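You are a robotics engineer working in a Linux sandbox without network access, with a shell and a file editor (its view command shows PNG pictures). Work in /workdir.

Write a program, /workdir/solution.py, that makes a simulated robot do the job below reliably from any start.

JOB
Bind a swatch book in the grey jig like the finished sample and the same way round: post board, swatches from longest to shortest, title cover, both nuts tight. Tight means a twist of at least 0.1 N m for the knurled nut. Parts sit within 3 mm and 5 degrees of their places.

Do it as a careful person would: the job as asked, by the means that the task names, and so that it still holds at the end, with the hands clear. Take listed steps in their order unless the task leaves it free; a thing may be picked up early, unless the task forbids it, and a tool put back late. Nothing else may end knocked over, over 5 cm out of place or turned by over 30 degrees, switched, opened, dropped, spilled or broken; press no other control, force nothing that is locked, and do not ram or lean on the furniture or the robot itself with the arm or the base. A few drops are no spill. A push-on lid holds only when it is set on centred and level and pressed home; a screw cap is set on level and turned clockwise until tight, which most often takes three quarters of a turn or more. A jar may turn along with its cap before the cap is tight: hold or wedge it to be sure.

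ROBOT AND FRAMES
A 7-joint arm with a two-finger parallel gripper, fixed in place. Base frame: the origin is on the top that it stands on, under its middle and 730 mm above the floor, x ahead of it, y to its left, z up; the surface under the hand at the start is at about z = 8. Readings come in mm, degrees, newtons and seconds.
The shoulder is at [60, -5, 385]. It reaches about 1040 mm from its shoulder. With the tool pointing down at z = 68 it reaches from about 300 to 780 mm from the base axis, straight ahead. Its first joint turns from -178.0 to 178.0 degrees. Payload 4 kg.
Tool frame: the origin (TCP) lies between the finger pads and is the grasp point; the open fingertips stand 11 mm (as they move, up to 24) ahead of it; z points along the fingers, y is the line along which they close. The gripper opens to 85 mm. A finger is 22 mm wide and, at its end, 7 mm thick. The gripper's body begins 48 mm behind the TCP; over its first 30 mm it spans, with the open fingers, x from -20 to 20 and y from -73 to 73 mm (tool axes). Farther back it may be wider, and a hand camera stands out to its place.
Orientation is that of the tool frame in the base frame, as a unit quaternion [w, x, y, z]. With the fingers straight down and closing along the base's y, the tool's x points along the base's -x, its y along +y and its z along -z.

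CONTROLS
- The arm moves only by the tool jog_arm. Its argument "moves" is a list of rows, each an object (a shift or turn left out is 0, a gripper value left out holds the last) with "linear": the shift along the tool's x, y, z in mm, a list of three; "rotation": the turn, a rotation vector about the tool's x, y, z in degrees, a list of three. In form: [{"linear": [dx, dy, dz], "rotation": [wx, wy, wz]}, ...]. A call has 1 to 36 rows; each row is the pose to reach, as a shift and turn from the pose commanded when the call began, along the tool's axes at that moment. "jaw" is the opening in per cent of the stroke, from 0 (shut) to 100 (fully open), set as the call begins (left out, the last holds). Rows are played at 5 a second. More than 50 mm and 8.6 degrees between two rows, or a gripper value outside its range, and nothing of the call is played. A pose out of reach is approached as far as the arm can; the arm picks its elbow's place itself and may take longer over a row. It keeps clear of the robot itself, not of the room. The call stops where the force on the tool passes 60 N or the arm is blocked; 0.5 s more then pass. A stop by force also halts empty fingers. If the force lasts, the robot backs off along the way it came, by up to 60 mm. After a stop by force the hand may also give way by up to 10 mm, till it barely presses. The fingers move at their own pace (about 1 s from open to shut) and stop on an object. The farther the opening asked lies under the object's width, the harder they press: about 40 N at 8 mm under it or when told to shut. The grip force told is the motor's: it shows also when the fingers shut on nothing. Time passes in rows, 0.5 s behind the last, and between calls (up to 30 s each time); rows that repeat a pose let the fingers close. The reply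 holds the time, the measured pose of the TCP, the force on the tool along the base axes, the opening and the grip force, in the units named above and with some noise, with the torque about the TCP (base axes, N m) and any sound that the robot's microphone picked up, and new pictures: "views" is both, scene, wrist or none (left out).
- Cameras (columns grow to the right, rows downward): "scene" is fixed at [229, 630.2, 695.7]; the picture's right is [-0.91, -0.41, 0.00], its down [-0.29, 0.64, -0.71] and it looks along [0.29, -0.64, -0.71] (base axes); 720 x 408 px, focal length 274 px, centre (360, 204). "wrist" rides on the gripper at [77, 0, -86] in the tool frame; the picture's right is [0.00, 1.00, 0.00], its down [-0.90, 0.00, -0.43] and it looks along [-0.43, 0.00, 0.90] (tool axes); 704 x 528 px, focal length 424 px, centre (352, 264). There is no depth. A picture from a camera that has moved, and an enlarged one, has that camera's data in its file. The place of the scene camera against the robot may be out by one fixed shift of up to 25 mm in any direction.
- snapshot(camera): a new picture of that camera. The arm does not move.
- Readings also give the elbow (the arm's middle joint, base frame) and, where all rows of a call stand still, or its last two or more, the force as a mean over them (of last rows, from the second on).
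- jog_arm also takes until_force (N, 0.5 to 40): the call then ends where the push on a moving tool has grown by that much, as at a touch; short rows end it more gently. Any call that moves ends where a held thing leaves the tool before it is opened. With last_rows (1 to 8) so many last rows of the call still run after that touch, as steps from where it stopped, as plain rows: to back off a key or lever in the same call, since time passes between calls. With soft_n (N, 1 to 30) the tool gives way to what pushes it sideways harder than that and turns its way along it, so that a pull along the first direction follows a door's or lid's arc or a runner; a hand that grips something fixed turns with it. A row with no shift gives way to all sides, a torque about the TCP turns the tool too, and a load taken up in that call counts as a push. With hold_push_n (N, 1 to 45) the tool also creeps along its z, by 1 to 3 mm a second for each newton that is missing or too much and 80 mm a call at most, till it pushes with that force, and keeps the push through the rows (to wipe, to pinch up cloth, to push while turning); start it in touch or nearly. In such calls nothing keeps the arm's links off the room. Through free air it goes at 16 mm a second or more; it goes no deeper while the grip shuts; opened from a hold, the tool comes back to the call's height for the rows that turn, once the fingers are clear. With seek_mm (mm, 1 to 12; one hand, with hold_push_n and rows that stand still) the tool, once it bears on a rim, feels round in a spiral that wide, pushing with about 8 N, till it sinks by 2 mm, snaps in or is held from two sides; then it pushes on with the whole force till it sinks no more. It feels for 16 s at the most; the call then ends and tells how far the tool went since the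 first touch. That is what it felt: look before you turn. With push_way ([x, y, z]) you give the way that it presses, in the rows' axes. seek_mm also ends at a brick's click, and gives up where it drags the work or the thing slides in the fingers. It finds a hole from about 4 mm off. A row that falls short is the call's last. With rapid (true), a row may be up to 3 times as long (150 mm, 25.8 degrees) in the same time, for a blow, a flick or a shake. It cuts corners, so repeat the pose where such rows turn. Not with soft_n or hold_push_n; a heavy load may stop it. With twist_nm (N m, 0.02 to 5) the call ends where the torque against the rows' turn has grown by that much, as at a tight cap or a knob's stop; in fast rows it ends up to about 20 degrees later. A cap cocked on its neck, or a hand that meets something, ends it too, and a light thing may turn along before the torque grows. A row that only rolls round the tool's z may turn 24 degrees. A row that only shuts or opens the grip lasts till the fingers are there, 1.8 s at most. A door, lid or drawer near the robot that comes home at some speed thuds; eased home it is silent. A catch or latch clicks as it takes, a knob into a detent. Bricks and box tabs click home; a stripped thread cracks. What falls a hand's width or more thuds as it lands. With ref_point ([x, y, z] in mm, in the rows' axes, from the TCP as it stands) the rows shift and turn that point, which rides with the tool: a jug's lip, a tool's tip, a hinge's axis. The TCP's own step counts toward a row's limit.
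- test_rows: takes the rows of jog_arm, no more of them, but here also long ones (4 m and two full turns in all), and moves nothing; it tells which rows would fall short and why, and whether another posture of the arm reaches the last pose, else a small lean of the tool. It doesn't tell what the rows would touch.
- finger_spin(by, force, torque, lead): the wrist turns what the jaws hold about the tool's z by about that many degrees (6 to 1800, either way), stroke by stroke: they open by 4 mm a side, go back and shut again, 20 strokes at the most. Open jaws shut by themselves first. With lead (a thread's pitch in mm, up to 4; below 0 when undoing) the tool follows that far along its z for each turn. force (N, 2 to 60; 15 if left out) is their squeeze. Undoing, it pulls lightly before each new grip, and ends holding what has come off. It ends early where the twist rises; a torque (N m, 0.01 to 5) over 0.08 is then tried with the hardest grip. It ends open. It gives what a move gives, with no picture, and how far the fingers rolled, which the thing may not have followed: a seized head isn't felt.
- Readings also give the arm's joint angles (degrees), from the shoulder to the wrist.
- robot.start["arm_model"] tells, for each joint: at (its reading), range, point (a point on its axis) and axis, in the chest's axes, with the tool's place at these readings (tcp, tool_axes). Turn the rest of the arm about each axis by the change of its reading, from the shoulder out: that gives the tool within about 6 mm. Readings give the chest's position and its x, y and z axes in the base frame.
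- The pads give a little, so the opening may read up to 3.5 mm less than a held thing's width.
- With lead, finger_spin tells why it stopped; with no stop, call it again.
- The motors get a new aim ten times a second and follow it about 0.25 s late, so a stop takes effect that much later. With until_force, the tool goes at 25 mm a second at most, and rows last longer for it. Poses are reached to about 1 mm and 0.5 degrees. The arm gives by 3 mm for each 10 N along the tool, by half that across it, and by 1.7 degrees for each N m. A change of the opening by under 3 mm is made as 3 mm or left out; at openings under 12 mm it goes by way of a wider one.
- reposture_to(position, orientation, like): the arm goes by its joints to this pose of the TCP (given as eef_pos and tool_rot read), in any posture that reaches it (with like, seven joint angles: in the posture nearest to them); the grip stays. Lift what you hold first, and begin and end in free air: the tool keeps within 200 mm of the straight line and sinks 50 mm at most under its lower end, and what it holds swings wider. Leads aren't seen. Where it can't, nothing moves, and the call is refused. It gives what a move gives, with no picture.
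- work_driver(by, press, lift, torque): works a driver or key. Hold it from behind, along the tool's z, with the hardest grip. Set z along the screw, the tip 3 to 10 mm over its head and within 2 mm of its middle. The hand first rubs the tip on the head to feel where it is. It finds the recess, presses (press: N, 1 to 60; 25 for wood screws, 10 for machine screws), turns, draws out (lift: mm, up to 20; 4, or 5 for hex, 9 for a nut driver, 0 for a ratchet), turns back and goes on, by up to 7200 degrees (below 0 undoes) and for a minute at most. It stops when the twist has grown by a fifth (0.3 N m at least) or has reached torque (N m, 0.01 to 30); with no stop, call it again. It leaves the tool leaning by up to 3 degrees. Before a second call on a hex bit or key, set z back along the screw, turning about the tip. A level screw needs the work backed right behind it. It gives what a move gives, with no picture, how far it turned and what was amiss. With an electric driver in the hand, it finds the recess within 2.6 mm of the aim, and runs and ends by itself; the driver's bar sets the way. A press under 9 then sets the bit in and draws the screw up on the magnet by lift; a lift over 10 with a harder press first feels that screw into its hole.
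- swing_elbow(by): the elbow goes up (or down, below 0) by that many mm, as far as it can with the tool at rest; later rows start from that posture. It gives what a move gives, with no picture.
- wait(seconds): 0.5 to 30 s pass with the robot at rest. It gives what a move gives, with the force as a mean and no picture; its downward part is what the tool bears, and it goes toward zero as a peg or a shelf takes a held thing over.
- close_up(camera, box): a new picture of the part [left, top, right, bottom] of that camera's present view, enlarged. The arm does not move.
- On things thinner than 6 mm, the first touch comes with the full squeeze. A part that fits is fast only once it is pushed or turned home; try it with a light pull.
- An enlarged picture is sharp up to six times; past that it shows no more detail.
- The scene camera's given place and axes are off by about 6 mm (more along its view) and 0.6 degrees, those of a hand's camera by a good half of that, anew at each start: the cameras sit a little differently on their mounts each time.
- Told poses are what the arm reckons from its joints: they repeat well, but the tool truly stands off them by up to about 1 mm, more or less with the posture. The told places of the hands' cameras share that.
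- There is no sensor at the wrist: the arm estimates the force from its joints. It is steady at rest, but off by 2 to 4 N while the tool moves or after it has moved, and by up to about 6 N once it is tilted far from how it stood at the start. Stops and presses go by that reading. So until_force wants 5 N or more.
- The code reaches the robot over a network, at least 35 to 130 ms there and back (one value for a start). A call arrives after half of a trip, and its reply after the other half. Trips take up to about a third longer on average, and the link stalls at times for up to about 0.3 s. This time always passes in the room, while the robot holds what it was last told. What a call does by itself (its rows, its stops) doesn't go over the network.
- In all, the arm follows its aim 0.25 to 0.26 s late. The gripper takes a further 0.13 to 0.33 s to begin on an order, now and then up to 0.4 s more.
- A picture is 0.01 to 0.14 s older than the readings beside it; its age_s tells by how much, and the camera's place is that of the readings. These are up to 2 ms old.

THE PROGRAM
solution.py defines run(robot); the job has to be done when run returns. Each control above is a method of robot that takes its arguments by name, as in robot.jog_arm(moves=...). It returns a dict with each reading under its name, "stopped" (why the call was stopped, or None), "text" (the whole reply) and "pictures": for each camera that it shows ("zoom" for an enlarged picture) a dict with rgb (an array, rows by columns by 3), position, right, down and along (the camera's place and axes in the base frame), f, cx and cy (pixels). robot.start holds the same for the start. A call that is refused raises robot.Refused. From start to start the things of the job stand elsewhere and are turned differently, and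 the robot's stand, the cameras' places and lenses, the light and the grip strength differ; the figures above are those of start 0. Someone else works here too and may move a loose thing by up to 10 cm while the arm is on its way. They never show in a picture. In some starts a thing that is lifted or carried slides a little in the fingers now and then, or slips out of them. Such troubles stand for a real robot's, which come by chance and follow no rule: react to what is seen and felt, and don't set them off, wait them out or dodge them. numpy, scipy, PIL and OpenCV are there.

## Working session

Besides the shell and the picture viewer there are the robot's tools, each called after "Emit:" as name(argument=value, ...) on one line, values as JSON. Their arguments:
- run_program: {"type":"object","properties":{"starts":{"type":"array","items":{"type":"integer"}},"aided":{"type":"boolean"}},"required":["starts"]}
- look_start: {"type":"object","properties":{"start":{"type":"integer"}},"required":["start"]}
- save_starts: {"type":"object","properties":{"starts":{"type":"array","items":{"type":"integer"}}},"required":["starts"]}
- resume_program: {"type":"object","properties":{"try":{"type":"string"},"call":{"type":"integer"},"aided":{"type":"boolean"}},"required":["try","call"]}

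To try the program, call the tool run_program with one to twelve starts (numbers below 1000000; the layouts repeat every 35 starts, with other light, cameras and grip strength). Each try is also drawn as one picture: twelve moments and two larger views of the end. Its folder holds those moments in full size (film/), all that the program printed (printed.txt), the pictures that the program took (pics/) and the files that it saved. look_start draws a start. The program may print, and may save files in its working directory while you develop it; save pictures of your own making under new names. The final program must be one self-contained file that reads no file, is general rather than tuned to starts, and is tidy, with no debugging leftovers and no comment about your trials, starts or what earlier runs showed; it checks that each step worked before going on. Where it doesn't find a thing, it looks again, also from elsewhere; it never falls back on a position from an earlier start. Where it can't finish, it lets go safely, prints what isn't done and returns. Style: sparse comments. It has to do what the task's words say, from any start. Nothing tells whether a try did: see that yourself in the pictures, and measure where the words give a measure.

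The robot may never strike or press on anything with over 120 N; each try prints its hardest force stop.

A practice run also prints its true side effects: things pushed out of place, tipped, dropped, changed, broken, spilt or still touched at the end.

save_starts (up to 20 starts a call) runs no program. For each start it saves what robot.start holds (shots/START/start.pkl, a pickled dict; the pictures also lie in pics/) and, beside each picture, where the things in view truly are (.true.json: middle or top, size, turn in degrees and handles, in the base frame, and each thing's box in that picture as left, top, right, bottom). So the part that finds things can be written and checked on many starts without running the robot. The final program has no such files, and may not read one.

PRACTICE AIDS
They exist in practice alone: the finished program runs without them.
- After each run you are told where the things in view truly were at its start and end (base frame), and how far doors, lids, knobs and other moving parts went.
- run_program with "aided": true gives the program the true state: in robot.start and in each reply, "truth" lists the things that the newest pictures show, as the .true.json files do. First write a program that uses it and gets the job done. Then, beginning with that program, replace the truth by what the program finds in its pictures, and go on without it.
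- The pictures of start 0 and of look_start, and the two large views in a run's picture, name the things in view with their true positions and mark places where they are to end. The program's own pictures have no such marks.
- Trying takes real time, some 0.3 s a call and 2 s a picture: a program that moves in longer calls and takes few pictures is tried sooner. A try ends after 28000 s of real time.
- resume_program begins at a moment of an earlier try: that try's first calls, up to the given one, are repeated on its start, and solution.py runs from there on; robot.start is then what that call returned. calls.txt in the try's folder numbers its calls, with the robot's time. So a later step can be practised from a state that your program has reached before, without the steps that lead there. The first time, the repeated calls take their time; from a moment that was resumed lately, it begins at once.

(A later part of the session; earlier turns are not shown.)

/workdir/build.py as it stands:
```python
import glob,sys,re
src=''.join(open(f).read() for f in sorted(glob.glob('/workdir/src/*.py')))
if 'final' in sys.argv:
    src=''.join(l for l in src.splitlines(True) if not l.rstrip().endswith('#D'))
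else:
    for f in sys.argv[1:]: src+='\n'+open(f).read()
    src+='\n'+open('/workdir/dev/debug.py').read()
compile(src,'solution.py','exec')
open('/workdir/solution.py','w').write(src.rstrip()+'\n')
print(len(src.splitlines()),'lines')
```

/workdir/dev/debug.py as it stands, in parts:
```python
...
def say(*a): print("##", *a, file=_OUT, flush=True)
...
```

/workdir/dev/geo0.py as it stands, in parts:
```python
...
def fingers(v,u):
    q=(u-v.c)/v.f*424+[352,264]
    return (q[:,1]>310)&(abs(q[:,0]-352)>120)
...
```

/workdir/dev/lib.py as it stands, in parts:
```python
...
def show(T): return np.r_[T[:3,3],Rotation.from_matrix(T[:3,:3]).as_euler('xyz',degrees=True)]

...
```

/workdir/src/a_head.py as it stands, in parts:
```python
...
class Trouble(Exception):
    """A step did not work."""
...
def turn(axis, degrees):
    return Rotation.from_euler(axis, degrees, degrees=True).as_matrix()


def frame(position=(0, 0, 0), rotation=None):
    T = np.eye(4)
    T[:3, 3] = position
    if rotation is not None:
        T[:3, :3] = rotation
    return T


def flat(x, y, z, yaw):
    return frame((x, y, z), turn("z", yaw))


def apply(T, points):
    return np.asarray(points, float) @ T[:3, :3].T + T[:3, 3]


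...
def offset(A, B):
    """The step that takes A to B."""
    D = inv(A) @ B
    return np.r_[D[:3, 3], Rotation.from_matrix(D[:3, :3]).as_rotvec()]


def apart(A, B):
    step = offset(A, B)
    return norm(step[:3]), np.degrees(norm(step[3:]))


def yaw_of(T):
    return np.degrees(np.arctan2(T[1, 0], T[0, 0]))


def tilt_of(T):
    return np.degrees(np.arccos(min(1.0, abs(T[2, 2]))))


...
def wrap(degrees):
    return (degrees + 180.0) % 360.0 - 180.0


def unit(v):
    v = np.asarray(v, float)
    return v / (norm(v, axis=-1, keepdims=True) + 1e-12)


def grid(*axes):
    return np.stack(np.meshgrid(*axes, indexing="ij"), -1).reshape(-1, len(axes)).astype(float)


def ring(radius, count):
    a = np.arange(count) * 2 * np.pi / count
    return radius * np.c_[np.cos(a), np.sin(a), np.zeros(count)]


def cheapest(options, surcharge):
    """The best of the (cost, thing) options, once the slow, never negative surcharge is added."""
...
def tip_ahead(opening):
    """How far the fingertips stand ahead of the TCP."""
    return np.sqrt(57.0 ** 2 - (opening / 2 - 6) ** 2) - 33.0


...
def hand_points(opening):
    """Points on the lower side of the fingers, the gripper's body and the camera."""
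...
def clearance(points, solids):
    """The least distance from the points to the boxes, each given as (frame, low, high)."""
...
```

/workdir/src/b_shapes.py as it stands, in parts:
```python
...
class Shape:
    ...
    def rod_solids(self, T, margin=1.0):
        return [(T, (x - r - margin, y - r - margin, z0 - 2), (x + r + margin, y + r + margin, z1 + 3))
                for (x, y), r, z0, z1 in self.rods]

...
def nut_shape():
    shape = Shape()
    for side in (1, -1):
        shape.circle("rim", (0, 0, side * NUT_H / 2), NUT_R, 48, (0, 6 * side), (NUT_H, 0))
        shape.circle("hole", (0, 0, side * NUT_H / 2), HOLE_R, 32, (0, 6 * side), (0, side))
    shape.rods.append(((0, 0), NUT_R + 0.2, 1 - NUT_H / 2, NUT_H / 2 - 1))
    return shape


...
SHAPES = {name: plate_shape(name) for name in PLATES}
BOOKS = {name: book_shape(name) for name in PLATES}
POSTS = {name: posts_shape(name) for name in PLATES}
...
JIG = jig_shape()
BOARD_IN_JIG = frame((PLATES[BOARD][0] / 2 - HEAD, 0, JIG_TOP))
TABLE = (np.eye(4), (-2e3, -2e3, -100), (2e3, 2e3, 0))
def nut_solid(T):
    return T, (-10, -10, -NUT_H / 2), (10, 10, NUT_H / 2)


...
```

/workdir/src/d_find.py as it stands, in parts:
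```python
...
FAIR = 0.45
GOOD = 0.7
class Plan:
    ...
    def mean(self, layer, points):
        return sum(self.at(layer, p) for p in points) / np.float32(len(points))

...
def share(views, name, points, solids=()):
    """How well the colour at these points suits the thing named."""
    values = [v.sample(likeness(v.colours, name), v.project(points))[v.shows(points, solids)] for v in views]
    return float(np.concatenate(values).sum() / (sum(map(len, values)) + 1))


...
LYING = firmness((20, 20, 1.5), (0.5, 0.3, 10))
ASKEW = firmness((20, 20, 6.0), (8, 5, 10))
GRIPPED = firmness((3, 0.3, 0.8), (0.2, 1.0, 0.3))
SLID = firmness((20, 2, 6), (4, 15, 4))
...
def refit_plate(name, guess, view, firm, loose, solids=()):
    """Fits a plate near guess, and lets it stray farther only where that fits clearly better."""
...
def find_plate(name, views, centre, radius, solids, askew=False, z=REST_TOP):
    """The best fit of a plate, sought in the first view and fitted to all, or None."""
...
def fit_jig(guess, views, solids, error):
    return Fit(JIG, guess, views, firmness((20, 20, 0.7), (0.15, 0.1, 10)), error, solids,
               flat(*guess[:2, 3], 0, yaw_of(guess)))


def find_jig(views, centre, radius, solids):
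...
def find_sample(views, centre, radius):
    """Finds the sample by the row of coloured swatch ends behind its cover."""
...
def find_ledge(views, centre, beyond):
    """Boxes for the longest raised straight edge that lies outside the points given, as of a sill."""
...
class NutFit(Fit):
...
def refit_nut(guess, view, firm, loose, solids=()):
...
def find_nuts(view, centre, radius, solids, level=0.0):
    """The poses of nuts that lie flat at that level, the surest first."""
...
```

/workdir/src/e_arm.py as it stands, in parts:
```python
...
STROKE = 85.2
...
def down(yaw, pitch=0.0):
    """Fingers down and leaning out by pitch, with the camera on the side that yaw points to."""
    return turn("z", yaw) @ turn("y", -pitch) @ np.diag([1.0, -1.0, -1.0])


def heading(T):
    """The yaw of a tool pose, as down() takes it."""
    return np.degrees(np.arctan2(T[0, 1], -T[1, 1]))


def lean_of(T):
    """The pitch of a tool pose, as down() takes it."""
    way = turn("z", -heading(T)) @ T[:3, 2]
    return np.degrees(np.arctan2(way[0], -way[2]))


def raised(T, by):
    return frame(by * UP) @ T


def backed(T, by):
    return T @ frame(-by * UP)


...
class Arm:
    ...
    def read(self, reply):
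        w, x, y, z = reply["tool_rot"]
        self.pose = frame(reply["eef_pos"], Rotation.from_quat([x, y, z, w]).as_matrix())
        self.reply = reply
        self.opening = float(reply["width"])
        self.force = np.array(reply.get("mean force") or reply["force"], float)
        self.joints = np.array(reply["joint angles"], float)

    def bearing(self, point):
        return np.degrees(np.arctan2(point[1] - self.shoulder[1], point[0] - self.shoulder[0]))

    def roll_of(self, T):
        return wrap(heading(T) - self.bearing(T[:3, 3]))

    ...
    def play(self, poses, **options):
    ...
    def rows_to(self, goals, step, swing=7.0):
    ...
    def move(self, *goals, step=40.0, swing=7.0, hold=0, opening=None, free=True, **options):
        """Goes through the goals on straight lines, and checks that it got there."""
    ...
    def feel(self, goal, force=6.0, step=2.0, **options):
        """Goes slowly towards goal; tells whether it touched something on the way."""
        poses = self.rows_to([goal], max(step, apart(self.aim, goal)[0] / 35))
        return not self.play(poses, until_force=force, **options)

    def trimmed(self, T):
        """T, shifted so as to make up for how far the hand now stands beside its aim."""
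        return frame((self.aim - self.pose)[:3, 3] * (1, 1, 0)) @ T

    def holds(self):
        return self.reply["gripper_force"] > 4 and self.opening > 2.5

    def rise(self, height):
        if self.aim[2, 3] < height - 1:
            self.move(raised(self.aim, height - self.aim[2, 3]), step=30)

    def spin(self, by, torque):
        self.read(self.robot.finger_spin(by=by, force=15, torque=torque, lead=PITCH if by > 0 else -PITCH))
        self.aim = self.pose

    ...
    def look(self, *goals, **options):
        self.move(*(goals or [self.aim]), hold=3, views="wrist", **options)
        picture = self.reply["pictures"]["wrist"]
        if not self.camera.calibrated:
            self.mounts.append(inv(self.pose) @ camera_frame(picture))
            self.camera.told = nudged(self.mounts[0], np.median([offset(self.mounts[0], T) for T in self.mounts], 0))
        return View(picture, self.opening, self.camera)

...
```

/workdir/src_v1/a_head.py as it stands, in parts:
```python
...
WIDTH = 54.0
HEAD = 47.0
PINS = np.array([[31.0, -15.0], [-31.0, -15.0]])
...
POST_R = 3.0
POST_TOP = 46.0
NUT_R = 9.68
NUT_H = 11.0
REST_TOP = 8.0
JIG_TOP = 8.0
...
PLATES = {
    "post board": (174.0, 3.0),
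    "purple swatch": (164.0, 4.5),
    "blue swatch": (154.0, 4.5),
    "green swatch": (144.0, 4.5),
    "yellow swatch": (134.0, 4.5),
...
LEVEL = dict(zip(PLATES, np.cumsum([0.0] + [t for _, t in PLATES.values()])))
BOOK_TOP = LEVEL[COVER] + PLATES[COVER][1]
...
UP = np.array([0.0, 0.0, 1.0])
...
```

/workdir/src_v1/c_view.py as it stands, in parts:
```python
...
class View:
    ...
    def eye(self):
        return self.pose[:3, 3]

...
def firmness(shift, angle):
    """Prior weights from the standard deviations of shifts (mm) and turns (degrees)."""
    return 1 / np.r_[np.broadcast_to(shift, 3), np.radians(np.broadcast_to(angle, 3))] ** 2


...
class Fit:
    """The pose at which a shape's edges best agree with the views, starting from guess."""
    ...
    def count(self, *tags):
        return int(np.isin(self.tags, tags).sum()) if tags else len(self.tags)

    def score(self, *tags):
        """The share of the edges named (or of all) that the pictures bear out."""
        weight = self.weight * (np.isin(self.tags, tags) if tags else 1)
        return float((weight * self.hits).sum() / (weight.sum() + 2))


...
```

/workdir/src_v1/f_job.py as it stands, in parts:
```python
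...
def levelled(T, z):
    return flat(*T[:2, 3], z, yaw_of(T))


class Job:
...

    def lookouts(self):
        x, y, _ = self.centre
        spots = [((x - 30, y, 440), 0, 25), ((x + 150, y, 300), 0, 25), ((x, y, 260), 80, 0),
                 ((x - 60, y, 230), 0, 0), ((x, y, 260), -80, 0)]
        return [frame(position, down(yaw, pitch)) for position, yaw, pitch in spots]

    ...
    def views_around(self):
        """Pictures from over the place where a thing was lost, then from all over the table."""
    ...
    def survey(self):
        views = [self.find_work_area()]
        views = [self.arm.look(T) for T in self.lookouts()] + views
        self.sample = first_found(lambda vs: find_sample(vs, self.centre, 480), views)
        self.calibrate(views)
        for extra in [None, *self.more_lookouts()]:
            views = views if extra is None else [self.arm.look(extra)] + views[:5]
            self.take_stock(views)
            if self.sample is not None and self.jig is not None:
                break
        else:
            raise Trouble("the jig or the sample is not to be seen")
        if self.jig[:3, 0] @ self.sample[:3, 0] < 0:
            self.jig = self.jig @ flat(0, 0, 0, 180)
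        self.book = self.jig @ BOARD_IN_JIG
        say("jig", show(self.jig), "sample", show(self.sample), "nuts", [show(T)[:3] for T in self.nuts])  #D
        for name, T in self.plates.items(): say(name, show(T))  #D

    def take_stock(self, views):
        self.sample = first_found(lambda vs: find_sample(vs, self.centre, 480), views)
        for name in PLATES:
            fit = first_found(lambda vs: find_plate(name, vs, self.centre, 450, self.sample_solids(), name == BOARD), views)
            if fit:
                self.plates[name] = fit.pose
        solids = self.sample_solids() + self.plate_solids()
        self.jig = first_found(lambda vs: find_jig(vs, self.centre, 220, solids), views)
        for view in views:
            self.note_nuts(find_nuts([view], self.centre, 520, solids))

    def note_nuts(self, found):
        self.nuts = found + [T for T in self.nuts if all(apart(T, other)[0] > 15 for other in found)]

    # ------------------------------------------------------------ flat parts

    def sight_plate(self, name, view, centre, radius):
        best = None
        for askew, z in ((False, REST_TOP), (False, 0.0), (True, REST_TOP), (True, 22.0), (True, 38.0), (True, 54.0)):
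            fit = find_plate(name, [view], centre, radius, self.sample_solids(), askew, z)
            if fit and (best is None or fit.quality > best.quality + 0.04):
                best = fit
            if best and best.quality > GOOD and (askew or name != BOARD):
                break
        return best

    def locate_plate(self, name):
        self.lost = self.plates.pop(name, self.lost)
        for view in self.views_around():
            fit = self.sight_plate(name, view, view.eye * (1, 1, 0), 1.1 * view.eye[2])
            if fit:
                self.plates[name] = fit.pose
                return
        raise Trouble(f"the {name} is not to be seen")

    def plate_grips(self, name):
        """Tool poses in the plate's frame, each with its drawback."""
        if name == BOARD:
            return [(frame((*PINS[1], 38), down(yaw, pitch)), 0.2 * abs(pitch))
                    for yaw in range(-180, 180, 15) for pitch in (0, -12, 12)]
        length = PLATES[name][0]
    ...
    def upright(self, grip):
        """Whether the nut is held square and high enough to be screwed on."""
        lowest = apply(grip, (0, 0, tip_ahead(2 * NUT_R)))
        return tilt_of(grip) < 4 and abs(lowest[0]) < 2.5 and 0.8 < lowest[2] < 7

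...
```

```bash
cd /workdir; sed -i 's/(0, 6 \* side), (0, side))/(0, 6 * side), (0, 0))/' src/b_shapes.py; python3 - <<'E'
s=open('src/f_job.py').read()
survey=s[s.index('    def lookouts(self):'):s.index('    def take_stock')]
open('src/f_bench.py','w').write('''# ---------------------------------------------------------------- what stands where

TRAVEL = 135.0
WORKSPACE = np.array([520.0, 40.0, 0.0])


def first_found(finder, views):
    """Tries each of the views as the one to search in."""
    for k in range(len(views)):
        found = finder(views[k:] + views[:k])
        if found is not None:
            return found
    return None


class Bench:
    """Finds the things on the table and keeps track of them."""

    def __init__(self, robot):
        self.arm = Arm(robot)
        self.centre = WORKSPACE
        self.sample = self.jig = self.book = self.lost = None
        self.ledge = []
        self.plates = {}
        self.nuts = []
        self.bound = []
        self.screwed = {}

    def sample_solids(self):
        return [] if self.sample is None else sample_solids(self.sample)

    def screwed_solids(self):
        return [nut_solid(T) for T in self.screwed.values()]

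    def book_solids(self):
        if not self.bound:
            return []
        shape = BOOKS[self.bound[-1]]
        return shape.solids(self.book) + shape.rod_solids(self.book) + self.screwed_solids()

    def plate_solids(self, but=None):
        return [s for name, T in self.plates.items() if name != but
                for s in SHAPES[name].solids(T) + SHAPES[name].rod_solids(T)]

    def obstacles(self, near, plate=None, nut=None):
        solids = self.sample_solids() + JIG.solids(self.jig) + self.book_solids() + self.plate_solids(plate)
        solids += self.ledge + [nut_solid(T) for T in self.nuts if T is not nut]
        return [s for s in solids if clearance(near[None], [s]) < 200]

'''+survey.replace('''        self.book = self.jig @ BOARD_IN_JIG
''','''        self.book = self.jig @ BOARD_IN_JIG
        things = np.array([T[:3, 3] for T in (self.sample, self.jig, *self.plates.values(), *self.nuts)])
        self.ledge = find_ledge(views, self.jig[:3, 3], things)
        say("ledge", [(show(T), low[2]) for T, low, _ in self.ledge[:1]])  #D
''')+'''    def take_stock(self, views):
        self.sample = first_found(lambda vs: find_sample(vs, self.centre, 480), views)
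        for name in PLATES:
            fit = first_found(lambda vs: find_plate(name, vs, self.centre, 450, self.sample_solids(), name == BOARD), views)
            if fit:
                self.plates[name] = fit.pose
        solids = self.sample_solids() + self.plate_solids()
        self.jig = first_found(lambda vs: find_jig(vs, self.centre, 220, solids), views)
        for view in views:
            self.note_nuts(find_nuts(view, self.centre, 520, solids))

    def note_nuts(self, found):
        self.nuts = found + [T for T in self.nuts if all(apart(T, other)[0] > 15 for other in found)]

    def sight_plate(self, name, view, centre, radius):
        best = None
        for askew, z in ((False, REST_TOP), (False, 0.0), (True, REST_TOP), (True, 22.0), (True, 38.0), (True, 54.0)):
            fit = find_plate(name, [view], centre, radius, self.sample_solids(), askew, z)
            if fit and (best is None or fit.quality > best.quality + 0.04):
                best = fit
            if best and best.quality > GOOD and (askew or name != BOARD):
                break
        return best

    def locate_plate(self, name):
        self.lost = self.plates.pop(name, self.lost)
        for view in self.views_around():
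            fit = self.sight_plate(name, view, view.eye * (1, 1, 0), 1.1 * view.eye[2])
            if fit:
                self.plates[name] = fit.pose
                return
        raise Trouble(f"the {name} is not to be seen")

    def sight_nuts(self, view, centre, radius):
        """Looks for loose nuts on the table and the jig, then on the book."""
        posts = [(self.book @ frame((*pin, 0)), (-4, -4, BOOK_TOP), (4, 4, POST_TOP)) for pin in PINS]
        fixed = self.sample_solids() + self.screwed_solids() + posts
        searches = [(centre, radius, fixed + self.book_solids(), level) for level in (0.0, REST_TOP)]
        searches += [(apply(self.book, (x, 0, 0)), 55, fixed, JIG_TOP + z) for x, z in ((0, BOOK_TOP), (-70, 26), (-100, 12))]
        for finder in (find_nuts, find_tipped_nuts):
            for place, reach, solids, level in searches:
                found = [T for T in finder(view, place, reach, solids, level) if norm((T[:3, 3] - centre)[:2]) < 1.5 * radius
                         and (level <= REST_TOP or clearance(T[None, :3, 3], self.book_solids()) < 13)]
                if found:
                    self.note_nuts(found)
                    return True
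        return False

    def locate_nut(self):
        for view in self.views_around():
            if self.sight_nuts(view, view.eye * (1, 1, 0), 1.1 * view.eye[2]):
                return
        raise Trouble("no loose nut is to be seen")

    def sight_posts(self, view, solids):
        """The book's frame, such that its posts' tips are where this view has them."""
        top = self.bound[-1]
        whole = Fit(BOOKS[top], self.book, [view], firmness((3, 3, 1.5), (0.3, 0.2, 2)), 1.5, solids)
        if whole.score() < 0.4:
            raise Trouble("the book is not as it was left")
        tips = frame((*PINS.mean(0), POST_TOP))
        rough = levelled(whole.pose @ tips, JIG_TOP + POST_TOP) @ inv(tips)
        posts = Fit(POSTS[top], rough, [view], firmness((3, 3, 0.05), (0.02, 0.02, 0.3)), 1.0, solids)
        say("posts", show(inv(self.book) @ rough), round(whole.score(), 2), show(inv(self.book) @ posts.pose), round(posts.score(), 2), posts.count())  #D
        return levelled(posts.pose, JIG_TOP) if posts.score() > 0.55 and apart(posts.pose, rough)[0] < 1.6 else rough


''')
E
rm src/f_job.py
cat > src/g_job.py <<'E'
# ---------------------------------------------------------------- the job

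HOVER = 125.0
CARRY = 84.0
TRIES = 8
BLOCKED = 40.0
NUT_OPENING = 30.0
THREAD_START = POST_TOP - 2.6
TWIST = 0.25
TURNING_LEAN = 45.0
NUDGES = ((0, 0), (0, 0), (-1, 0), (0, 1), (0, -1), (1, 0))


def nut_take(nut, yaw, pitch):
    """The tool's pose for taking a nut, with the fingers' lower corner just above what it lies on."""
    tilt, lean = np.radians((tilt_of(nut), pitch))
    depth = NUT_H / 2 * np.cos(tilt) + (NUT_R - 0.2) * np.sin(tilt)
    tip = nut[:3, 3] + turn("z", yaw) @ (5.5 * np.sin(lean) ** 3 * 2, 0, 2.5 + 10 * abs(np.sin(lean)) - depth)
    return backed(frame(tip, down(yaw, pitch)), tip_ahead(2 * NUT_R))


def lowest_finger(grip):
    """How far the fingers stay above the underside of the nut that they hold."""
    return apply(grip, [(x, 0, tip_ahead(2 * NUT_R)) for x in (-11, 11)])[:, 2].min() + NUT_H / 2


def fit_for_post(grip):
    return abs(lean_of(grip)) < 39 and lowest_finger(grip) > -1.0


class Job(Bench):
    def __init__(self, robot):
        super().__init__(robot)
        self.troubles = (Trouble, robot.Refused)
        self.tight = []
        self.way_back = None
        self.failed = []
        self.round = 0

    def tried(self, take):
        """The drawback of a grip that is like one that failed."""
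        return sum(15 for T in self.failed if apart(T, take)[0] < 10 and apart(T, take)[1] < 35)

    def fail(self, take, reason):
        self.failed.append(take)
        raise Trouble(reason)

    def lift(self, height):
        take = self.way_back = self.arm.aim
        self.arm.move(raised(take, 8), raised(take, max(CARRY - height, 30)), step=15)

    def let_go(self, opening):
        self.way_back = None
        self.arm.grip(opening)
        self.arm.move(raised(self.arm.aim, 15), step=8)

    # ------------------------------------------------------------ flat parts

    def plate_grips(self, name):
        """Grips, each with its drawback."""
        if name == BOARD:
            return [(frame((*PINS[1], 38), down(yaw, pitch)), 0.2 * abs(pitch))
                    for yaw in range(-180, 180, 15) for pitch in (0, -12, 12)]
        length = PLATES[name][0]
        tip = frame(-tip_ahead(WIDTH) * UP)
        return [(frame((HEAD - length / 2 + shift, 0, 5 * abs(np.sin(np.radians(pitch))) - 1), down(0, pitch)) @ tip,
                 0.1 * abs(pitch) + 0.05 * abs(shift) + 3 * (abs(shift) > 7))
                for shift in (0, 6, -6, 20, -20, 34, -34) for pitch in range(-40, 41, 4)]

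    def choose_grip(self, name, view=None):
        """The best grip, and its drawback."""
        arm, pose = self.arm, self.plates[name]
        goal = raised(self.book, LEVEL[name])
        solids = self.obstacles(pose[:3, 3], plate=name)
        hand = hand_points(30 if name == BOARD else 66)
        tips = grid(np.linspace(-11, 11, 5), [-39, -34, 34, 39], [tip_ahead(WIDTH)])
        options = []
        for grip, cost in self.plate_grips(name):
            take, put = pose @ grip, goal @ grip
            strain = arm.strain(take, backed(take, HOVER), put, raised(put, 60))
            cost += 8 * strain + 100 * (strain > 1) + 0.01 * (abs(arm.roll_of(take)) + abs(arm.roll_of(put)))
            options.append((cost + self.tried(take), grip))

        def surcharge(grip):
            cost = 4 * np.clip(2 - clearance(apply(pose @ grip, hand), solids), 0, 8)
            if name != BOARD:
                shallow = apply(pose @ raised(grip, PLATES[name][1] - 1.2), tips)
                cost += BLOCKED * (clearance(shallow, solids + [TABLE]) < -1.0)
                if view is not None and shallow[:, 2].min() < REST_TOP - 1:
                    cost += 30 * share([view], "wood", np.c_[shallow[:, :2], np.full(len(tips), REST_TOP)])
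            return cost

        cost, grip = cheapest(options, surcharge)
        say("grip", name, show(grip), round(cost, 1))  #D
        return grip, cost

    def drag_clear(self, name, view):
        """Draws a plate that cannot be gripped where it lies into the open, under the shut fingers."""
        arm, pose, (length, thickness) = self.arm, self.plates[name], PLATES[name]
        solids = self.obstacles(pose[:3, 3], plate=name)
        middle = apply(pose, (HEAD - length / 2, 0, thickness))
        face = apply(pose, grid(np.linspace(HEAD - length, HEAD, 15), np.linspace(-27, 27, 7), [thickness]))
        room = apply(levelled(pose, 0), grid(HEAD - length / 2 + np.linspace(-12, 12, 3), [-42, -32, 32, 42], [4]))
        downhill = pose[:3, 2] * (1, 1, 0) * np.sign(pose[2, 2])

        def drawback(shift):
            way = np.vstack([face + t * shift for t in (0.25, 0.5, 0.75, 1)])
            end = np.vstack([face * (1, 1, 0) + 2 * UP, room]) + shift
            return (10 * max(0, -clearance(way, solids)) + np.clip(10 - clearance(end, solids), 0, 25)
                    + 20 * share([view], "wood", room + shift, SHAPES[name].solids(pose))
                    + 0.05 * max(0, norm((middle + shift - self.centre)[:2]) - 180))

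        shifts = [size * way for size in (25, 40, 60, 85) for way in ring(1.0, 16)]
        shift = cheapest([(0.06 * norm(s) - 25 * downhill @ unit(s), s) for s in shifts], drawback)[1]
        options = []
        for along, across, roll, pitch in grid([0, -20, 20], [0, -9, 9, -18, 18], range(-90, 91, 30), [0, -15, 15, -30, 30]):
            spot = apply(pose, (HEAD - length / 2 + along, across, thickness))
            T = backed(frame(spot, down(arm.bearing(spot) + roll, pitch)), tip_ahead(0))
            strain = arm.strain(T, frame(shift) @ T, raised(T, 60))
            options.append((0.1 * norm(spot - middle) + 0.5 * spot[2] + 0.2 * abs(pitch) + 0.01 * abs(roll)
                            + 6 * strain + 100 * (strain > 1), T))
        hand = hand_points(0)
        T = cheapest(options, lambda T: 4 * np.clip(3 - clearance(apply(T, hand), solids), 0, 10))[1]
        say("drag", show(T), shift)  #D
        arm.move(raised(T, max(arm.aim[2, 3] - T[2, 3], 60)), opening=0, hold=4)
        arm.move(raised(T, 20))
        if arm.feel(raised(T, -12)):
            way = (T[:3, :3].T @ -UP).tolist()
            arm.play(arm.rows_to([frame(shift) @ arm.aim], 3.0), hold_push_n=8.0, push_way=way)
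            arm.aim = arm.pose
            self.plates[name] = frame(shift) @ pose
        arm.move(raised(arm.aim, 30))
        self.locate_plate(name)

    def approach_plate(self, name):
        """Looks at the plate from above till it lies where it was last seen; returns the grip to take."""
        arm, length = self.arm, PLATES[name][0]
        for _ in range(6):
            expected = self.plates[name]
            grip, cost = self.choose_grip(name)
            above = expected @ grip if cost < BLOCKED else frame(expected[:3, 3] + 20 * UP, down(heading(expected @ grip), 10))
            arm.rise(TRAVEL)
            view = arm.look(backed(above, HOVER), opening=66)
            fit = refit_plate(name, expected, view, ASKEW if name == BOARD else LYING, ASKEW, self.sample_solids())
            if fit.quality < GOOD:
                other = self.sight_plate(name, view, apply(expected, (HEAD - length / 2, 0, 0)), 130)
                fit = other if other and other.quality > fit.quality else fit
            if fit.quality < FAIR:
                self.locate_plate(name)
                continue
            say("hover", name, show(fit.pose), round(fit.quality, 2))  #D
            self.plates[name] = fit.pose
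            grip, cost = self.choose_grip(name, view)
            if name != BOARD and (cost >= BLOCKED or len(self.failed) >= 2):
                self.failed = []
                self.drag_clear(name, view)
            elif apart(fit.pose, expected)[0] < 6 and apart(fit.pose, expected)[1] < 5:
                return grip
        raise Trouble(f"the {name} cannot be reached")

    def pick_plate(self, name):
        """Takes a swatch by its long edges, or the board by its inner post; returns the grip."""
        arm, thickness = self.arm, PLATES[name][1]
        opening, width, gap = (30.0, 2 * POST_R, 38) if name == BOARD else (66.0, WIDTH, 14)
        grip = self.approach_plate(name)
        pose = self.plates[name]
        view = arm.look(backed(pose @ grip, 85), backed(pose @ grip, gap + 9), opening=opening)
        fit = refit_plate(name, pose, view, ASKEW if name == BOARD else LYING, ASKEW)
        say("close", name, show(fit.pose), round(fit.quality, 2))  #D
        if fit.quality < 0.3:
            raise Trouble(f"the {name} has moved")
        pose = self.plates[name] = fit.pose if tilt_of(fit.pose) > 1 else levelled(fit.pose, fit.pose[2, 3])
        # The fingertips move ahead as they shut, so the open ones feel that much deeper.
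        reach = tip_ahead(width) - tip_ahead(opening)
        arm.move(backed(pose @ grip, gap))
        take = arm.trimmed(pose @ grip)
        if arm.feel(backed(take, -reach), step=3.0):
            take = backed(arm.aim, reach + 0.2)
            if (inv(pose) @ take)[2, 3] - grip[2, 3] > (10 if name == BOARD else thickness - 0.8):
                self.fail(pose @ grip, f"something is in the way beside the {name}")
        arm.move(take, free=False)
        arm.grip(max(0.0, width - 5.5))
        if not arm.holds() or abs(arm.opening - width + 0.8) > 2.5:
            self.fail(pose @ grip, f"the fingers missed the {name}")
        grip = inv(pose) @ arm.pose
        self.lost = self.plates.pop(name)
        self.lift(pose[2, 3])
        return grip

    def held_plate(self, name, grip, view):
        """The grip as it is now."""
        firm = firmness(1.0, (1, 1, 2)) if name == BOARD else GRIPPED
        loose = firmness(5, 12) if name == BOARD else SLID
        fit = refit_plate(name, view.tool @ inv(grip), view, firm, loose)
        say("held", name, show(inv(fit.pose) @ view.tool), round(fit.quality, 2))  #D
        if not self.arm.holds() or fit.quality < 0.3:
            raise Trouble(f"the {name} is not properly in the fingers")
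        return inv(fit.pose) @ view.tool

    def lay_board(self, grip):
        arm = self.arm
        grip = self.held_plate(BOARD, grip, arm.look(raised(self.book, CARRY - JIG_TOP) @ grip, step=25))
        view = arm.look(raised(self.book, 18) @ grip, step=25)
        grip = self.held_plate(BOARD, grip, view)
        fit = fit_jig(self.jig, [view], SHAPES[BOARD].solids(view.tool @ inv(grip)), 1.5)
        say("jig", show(fit.pose), fit.score())  #D
        if fit.score() > 0.5 and apart(fit.pose, self.jig)[0] < 3:
            self.book = levelled(fit.pose, 0) @ BOARD_IN_JIG
        arm.move(arm.trimmed(raised(self.book, 10) @ grip), hold=1)
        arm.feel(arm.trimmed(raised(self.book, -1.5) @ grip), step=1.5)
        self.let_go(30)

    def bring_beside(self, name, grip):
        """Carries a plate round the book to its open side; returns the view from there."""
        x, y, _ = (inv(self.book) @ self.arm.aim @ inv(grip))[:3, 3]
        ends = np.clip(x, -195, PLATES[name][0] + 21)
        way = [(ends, 80)] * bool(y < 80 and ends != x) + [(-30, 80), (-30, 45)]
        poses = [self.book @ frame((*place, CARRY - JIG_TOP)) @ grip for place in way]
        return self.arm.look(*[T for T in poses[:-1] if self.arm.strain(T) < 1], poses[-1], step=30)

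    def thread(self, name, grip):
        arm = self.arm
        view = self.bring_beside(name, grip)
        grip = self.held_plate(name, grip, view)
        book = self.sight_posts(view, SHAPES[name].solids(view.tool @ inv(grip)))
        arm.move(raised(book, POST_TOP + 18) @ grip, step=20)
        for dx, dy in NUDGES:
            aim = book @ frame((dx, dy, 0))
            grip = self.held_plate(name, grip, arm.look(raised(aim, POST_TOP + 6) @ grip, step=15))
            arm.move(arm.trimmed(raised(aim, POST_TOP + 3) @ grip), hold=1)
            arm.feel(arm.trimmed(raised(aim, POST_TOP - 6) @ grip), step=1.5)
            view = arm.look(free=False)
            grip = self.held_plate(name, grip, view)
            heights = apply(inv(book) @ view.tool @ inv(grip), np.c_[PINS, (0, 0)])[:, 2]
            say("holes at", heights, show(inv(book) @ view.tool @ inv(grip)))  #D
            if heights.max() < POST_TOP - 3.2:
                break
            arm.move(raised(arm.aim, 10))
        else:
            raise Trouble(f"the {name} does not go onto the posts")
        self.way_back = None
        self.plates[name] = raised(book, LEVEL[name])
        for force in (6.0, 12.0):
            left = (arm.pose @ inv(grip))[2, 3] - JIG_TOP - LEVEL[name]
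            if left > 4 or force == 6:
                arm.feel(raised(arm.aim, -left - 0.5), force, step=2.5)
        say("left", (arm.pose @ inv(grip))[2, 3] - JIG_TOP - LEVEL[name])  #D
        self.let_go(66)

    def press(self, point, level):
        """Pushes on the book with shut fingers."""
        arm = self.arm
        arm.rise(110)
        T = self.book @ frame((*point, level + tip_ahead(0)), down(0))
        arm.move(frame((*T[:2, 3], arm.aim[2, 3]), T[:3, :3]), opening=0, hold=5)
        arm.move(raised(T, POST_TOP + 8 - level))
        arm.feel(raised(T, -2), 12.0)
        say("pressed", arm.pose[2, 3] - T[2, 3])  #D
        arm.rise(110)

    def seated(self, name):
        """Looks whether the plate lies in its place, and presses it home if it hangs."""
        goal = raised(self.book, LEVEL[name])
        length, thickness = PLATES[name]
        for again in (False, True, True):
            self.arm.rise(100)
            view = self.arm.look(goal @ frame((HEAD - length / 2, 0, 100), down(0, 8)), opening=STROKE)
            fit = refit_plate(name, goal, view, firmness(1.0, 0.5), ASKEW)
            step = offset(goal, fit.pose)
            say("seated", name, show(inv(goal) @ fit.pose), round(fit.quality, 2))  #D
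            if fit.quality > FAIR and norm(step[:2]) < 2.2 and step[2] < 1.6 and tilt_of(fit.pose) < 1.8:
                if name == BOARD:
                    self.book = levelled(fit.pose, JIG_TOP)
                return True
            if fit.quality < GOOD:
                fit = self.sight_plate(name, view, goal[:3, 3], 100) or fit
            if fit.quality > FAIR:
                self.plates[name] = fit.pose
                if not self.in_book(name):
                    return False
            elif again:
                self.plates.pop(name, None)
                return False
            self.press((-57, 0) if name == BOARD else (0, -13), LEVEL[name] + thickness)
        return False

    def in_book(self, name):
        pins = apply(inv(self.book) @ self.plates[name], np.c_[PINS, (0, 0)])
        return norm(pins[:, :2] - PINS, axis=1).max() < 3.5 and pins[:, 2].max() < (8 if name == BOARD else POST_TOP)

    def bind(self, name):
        if name not in self.plates:
            self.locate_plate(name)
        if name == BOARD:
            if not self.in_book(name) or self.round:
                self.lay_board(self.pick_plate(name))
        elif not self.in_book(name):
            self.thread(name, self.pick_plate(name))
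        if not self.seated(name):
            raise Trouble(f"the {name} does not lie in its place")
        self.plates.pop(name, None)
        self.bound.append(name)

    # ------------------------------------------------------------ nuts

    def choose_take(self, nut, view=None):
        arm, place = self.arm, nut[:3, 3]
        solids = self.obstacles(place, nut=nut)
        hand = hand_points(NUT_OPENING)
        tips = grid(np.linspace(-12, 12, 7), [-24, -20, -16, -13, 13, 16, 20, 24], [tip_ahead(NUT_OPENING) - 4])
        yaws = arm.bearing(place) + np.arange(-150, 151, 10)
        if tilt_of(nut) > 10:
            yaws = np.degrees(np.arctan2(nut[1, 2], nut[0, 2])) + np.array([0, 180])
        options = []
        for yaw, pitch in grid(yaws, range(-36, 37, 4)):
            take = nut_take(nut, yaw, pitch)
            strain = arm.strain(take, backed(take, 60), backed(take, HOVER - 15))
            options.append((6 * strain + 100 * (strain > 1) + 0.25 * abs(pitch) + 0.01 * abs(arm.roll_of(take))
                            + self.tried(take), take))

        def surcharge(take):
            cost = 3 * np.clip(4 - clearance(apply(take, hand), solids), 0, 12)
            return cost + (0 if view is None else 30 * share([view], "wood", apply(take, tips), [nut_solid(nut)]))

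        cost, take = cheapest(options, surcharge)
        say("nut take", show(take), round(cost, 1))  #D
        return take

    def pick_nut(self):
        """Takes a loose nut; returns the grip."""
        arm = self.arm
        for _ in range(5):
            if not self.nuts:
                self.locate_nut()
            expected = self.nuts[0]
            arm.rise(TRAVEL)
            view = arm.look(backed(self.choose_take(expected), HOVER - 15), opening=66)
            self.nuts.pop(0)
            fit = refit_nut(expected, view, firmness((5, 5, 0.5), 0.1), firmness(6, (15, 15, 0.1)))
            say("hover nut", show(fit.pose), round(fit.quality, 2))  #D
            if fit.quality > 0.55:
                self.note_nuts([fit.pose])
                return self.take_nut(self.choose_take(fit.pose, view))
            if not self.sight_nuts(view, expected[:3, 3], 130):
                self.lost = expected
                self.locate_nut()
        raise Trouble("the nut is not where it was seen")

    def take_nut(self, take):
        arm, nut = self.arm, self.nuts[0]
        above = backed(take, 60)
        arm.move(raised(above, max(arm.aim[2, 3] - above[2, 3], 0)), above, opening=NUT_OPENING + 6)
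        view = arm.look(backed(take, 28))
        fit = refit_nut(nut, view, firmness((5, 5, 0.4), (1, 1, 0.1)), firmness(6, (15, 15, 0.1)))
        say("close nut", show(fit.pose), round(fit.quality, 2))  #D
        if fit.quality < FAIR:
            raise Trouble("the nut has moved")
        nut = self.nuts[0] = fit.pose
        yaw = heading(take)
        if tilt_of(nut) > 10:
            yaw += wrap(2 * (np.degrees(np.arctan2(nut[1, 2], nut[0, 2])) - yaw)) / 2
        take = nut_take(nut, yaw, lean_of(take))
        arm.move(backed(take, 18), opening=NUT_OPENING, hold=2)
        if arm.feel(arm.trimmed(take), step=2.5):
            if arm.aim[2, 3] - take[2, 3] > 3:
                self.fail(take, "something is in the way beside the nut")
            arm.move(raised(arm.aim, 1))
        arm.grip(2 * NUT_R - 5.5)
        if not arm.holds() or abs(arm.opening - 19) > 2.5:
            self.fail(take, "the fingers missed the nut")
        # The nut's frame is set square to the fingers, with z up or else away from the camera.
        axis = turn("z", -yaw) @ nut[:3, 2]
        tipped = (np.degrees(np.arctan2(axis[0], axis[2])) + 135) % 180 - 135
        grip = inv(frame(nut[:3, 3], turn("z", yaw) @ turn("y", tipped))) @ arm.pose
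        self.lift(nut[2, 3] - NUT_H / 2)
        self.nuts.pop(0)
        return grip

    def held_nut(self, grip, view):
        fit = refit_nut(view.tool @ inv(grip), view, firmness((2, 0.3, 1.0), (0.1, 1.0, 0.1)),
                        firmness((8, 0.5, 6), (1, 20, 0.1)))
        say("held nut", show(inv(fit.pose) @ view.tool), round(fit.quality, 2))  #D
        if not self.arm.holds() or fit.quality < 0.35:
            raise Trouble("the nut is not properly in the fingers")
        return inv(fit.pose) @ view.tool

    def best_yaw(self, place, *tools):
        """The frame at that place, turned so that the tool poses given in it are easy and clear."""
        solids = self.obstacles(place) + [TABLE]
        hand = np.vstack([apply(T, hand_points(NUT_OPENING)) for T in tools])
        options = []
        for yaw in range(-180, 180, 15):
            spot = flat(*place, yaw_of(self.book) + yaw)
            strain = self.arm.strain(*[raised(spot @ T, by) for T in tools for by in (0, 40)])
            options.append((6 * strain + 100 * (strain > 1) + 0.01 * abs(self.arm.roll_of(spot @ tools[0])), spot))
        high = hand[hand[:, 2] > 8]
        cost, spot = cheapest(options, lambda spot: 3 * np.clip(6 - clearance(apply(spot, high), solids), 0, 30))
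        say("yaw", show(spot), round(cost, 1))  #D
        return spot

    def put_nut(self, grip):
        """Sets the nut down on the cover, flat or on its side; returns the frame of that spot and the quarter turns."""
        arm = self.arm
        quarters = int(round(-lean_of(grip) / 90)) % 4
        rest = frame((NUT_R if quarters % 2 else NUT_H / 2) * UP, turn("y", -90 * quarters))
        leans = [nut_take(rest, 0, lean) for lean in (TURNING_LEAN, -TURNING_LEAN)]
        spot = self.best_yaw(apply(self.book, (0, 13, BOOK_TOP)), rest @ grip, *leans[:2 * bool(quarters)])
        arm.rise(arm.aim[2, 3] + CARRY + 8 - (arm.aim @ inv(grip))[2, 3])
        arm.move(raised(spot @ rest, CARRY - spot[2, 3]) @ grip, step=25, swing=6)
        arm.move(raised(spot @ rest, 16) @ grip, step=15)
        arm.feel(raised(spot @ rest, -1.5) @ grip)
        self.nuts.insert(0, spot @ rest)
        self.let_go(NUT_OPENING + 4)
        arm.move(backed(arm.aim, 35))
        return yaw_of(spot), quarters

    def regrip_nut(self, grip):
        """Takes the nut anew, such that it comes a quarter turn nearer to upright."""
        yaw, quarters = self.put_nut(grip)
        lean = (0, TURNING_LEAN, TURNING_LEAN, -TURNING_LEAN)[quarters]
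        wanted = lean - 90 * quarters
        grip = self.take_nut(nut_take(self.nuts[0], yaw, lean))
        return grip if abs(wrap(lean_of(grip) - wanted)) < 90 else frame(rotation=turn("y", 180)) @ grip

    def set_nut(self, k, grip):
        """Lowers the nut onto the post; returns the grip, and the nut's pose if the thread has caught it."""
        arm = self.arm
        post = self.best_yaw(apply(self.book, (*PINS[k], THREAD_START + NUT_H / 2)), grip)
        tip = POST_TOP - THREAD_START
        view = arm.look(raised(post, CARRY - JIG_TOP - THREAD_START) @ grip, step=25)
        grip = self.held_nut(grip, view)
        book = self.sight_posts(view, [nut_solid(view.tool @ inv(grip))] + self.screwed_solids())
        post[:2, 3] = apply(book, (*PINS[k], 0))[:2]
        for dx, dy in NUDGES:
            aim = frame((dx, dy, 0)) @ post
            grip = self.held_nut(grip, arm.look(raised(aim, tip + 5) @ grip, step=15))
            if not fit_for_post(grip):
                return grip, None
            arm.move(arm.trimmed(raised(aim, tip + 2) @ grip), hold=1)
            # A nut that the thread has caught would lift the book with it.
            way_back, self.way_back = self.way_back, None
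            arm.feel(arm.trimmed(raised(aim, -4.5) @ grip), step=1.2)
            view = arm.look(free=False)
            grip = self.held_nut(grip, view)
            nut = view.tool @ inv(grip)
            say("nut at", show(inv(post) @ nut))  #D
            if -2.4 < nut[2, 3] - post[2, 3] < tip - 0.9:
                return grip, nut
            arm.move(raised(arm.aim, 14), step=5)
            self.way_back = way_back
            if nut[2, 3] < post[2, 3]:
                # It slid down the post: the thread only starts from the nut's other face.
                return frame(rotation=turn("y", 180)) @ grip, None
        raise Trouble("the nut does not go onto the post")

    def start_nut(self, k):
        grip = self.pick_nut()
        for _ in range(9):
            if fit_for_post(grip):
                grip, nut = self.set_nut(k, grip)
                if nut is not None:
                    self.let_go(NUT_OPENING + 4)
                    return nut
            grip = self.regrip_nut(grip)
        raise Trouble("the thread does not take the nut")

    def sight_screwed(self, k):
        """The pose of the nut on this post, or None if there is none."""
        seat = self.book @ frame((*PINS[k], BOOK_TOP + NUT_H / 2))
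        self.arm.rise(105)
        views = [self.arm.look(seat @ frame((x, 0, 62), down(0)), opening=60) for x in (-45, 0)]
        fit = max((NutFit(raised(seat, z), views, firmness((2, 2, 3), 0.3), 1.0) for z in (0, 2, 4, 6)),
                  key=lambda fit: fit.score("rim"))
        say("screwed", show(inv(seat) @ fit.pose), round(fit.score("rim"), 2))  #D
        return fit.pose if fit.score("rim") > FAIR and norm((fit.pose - seat)[:2, 3]) < 3 else None

    def gap_under(self, nut):
        return nut[2, 3] - NUT_H / 2 - JIG_TOP - BOOK_TOP

    def reach_for(self, nut, roll=0.0):
        arm = self.arm
        T = nut_take(levelled(nut, nut[2, 3] - min(self.gap_under(nut), 0)), arm.bearing(nut[:3, 3]) + roll, 0)
        arm.rise(T[2, 3] + 22)
        arm.move(raised(T, 22), opening=NUT_OPENING + 4, hold=2)
        arm.move(raised(T, 14))
        if arm.feel(arm.trimmed(T)) and arm.aim[2, 3] > T[2, 3] + 3:
            raise Trouble("something is in the way beside the post")

    def run_down(self, nut):
        """Spins the nut until it resists; tells whether it did."""
        self.reach_for(nut)
        for _ in range(2 + int(max(self.gap_under(nut), 0) / 2)):
            self.arm.spin(1800, TWIST)
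            if self.arm.reply["stopped"]:
                return True
        return False

    def take_off(self, nut):
        self.reach_for(nut)
        for _ in range(5):
            self.arm.spin(-1800, 1.0)
            if self.arm.holds():
                self.arm.move(raised(self.arm.aim, 16), step=5)
                self.put_nut(nut_take(np.eye(4), 0, 0))
                return

    def screw_on(self, k):
        nut = self.sight_screwed(k) if self.round else None
        resists = self.run_down(self.start_nut(k) if nut is None else nut)
        self.let_go(NUT_OPENING + 4)
        nut = self.sight_screwed(k)
        if nut is None:
            raise Trouble("the nut is not on the post")
        if not resists or self.gap_under(nut) > 2.2:
            if self.round:
                self.take_off(nut)
            raise Trouble("the nut does not screw down")
        self.screwed[k] = nut

    def snug(self, k):
        """Twists with the hardest grip until the pads slide over the knurling."""
        arm = self.arm
        self.reach_for(self.screwed[k], -20)
        arm.grip(0)
        if not arm.holds():
            raise Trouble("the fingers missed the nut")
        arm.move(arm.aim @ flat(0, 0, 0, 50), free=False, swing=3)
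        self.let_go(NUT_OPENING + 4)
        self.tight.append(k)

    # ------------------------------------------------------------ the whole

    def recover(self):
        """Puts back what the hand holds, and brings the hand up."""
        arm = self.arm
        arm.aim = arm.pose
        if arm.holds() and self.way_back is not None:
            arm.rise(self.way_back[2, 3] + 70)
            arm.move(raised(self.way_back, arm.aim[2, 3] - self.way_back[2, 3]), raised(self.way_back, 30), step=25)
            arm.feel(self.way_back)
        self.lost = arm.pose
        if arm.holds():
            self.let_go(min(STROKE, arm.opening + 12))
        self.way_back = None
        arm.move(backed(arm.aim, 20), step=10)
        arm.rise(TRAVEL)

    def attempt(self, step, *arguments):
        self.failed = []
        for self.round in range(TRIES):
            try:
                return step(*arguments)
            except self.troubles as trouble:
                reason = trouble
                say("TROUBLE", arguments, trouble)  #D
            for _ in range(3):
                try:
                    self.recover()
                    break
                except self.troubles:
                    continue
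        raise Trouble(reason)

    def work(self):
        self.attempt(self.survey)
        for name in PLATES:
            self.attempt(self.bind, name)
        for step in (self.screw_on, self.snug):
            for k in (0, 1):
                self.attempt(step, k)
        self.arm.move(raised(self.arm.aim, 100))


def run(robot):
    job = Job(robot)
    try:
        job.work()
        print("The swatch book is bound and both nuts are tight.")
    except job.troubles as trouble:
        left = [name for name in PLATES if name not in job.bound] + ["nut"] * (2 - len(job.tight))
        print(f"Stopped because {trouble}. Not done: {', '.join(left)}.")
E
python3 build.py; grep -n "def views_around" -A12 src/f_bench.py | head -3
```

```text
1841 lines
63:    def views_around(self):
64-        """Pictures from over the place where a thing was lost, then from all over the table."""
65-        self.arm.rise(TRAVEL)
```

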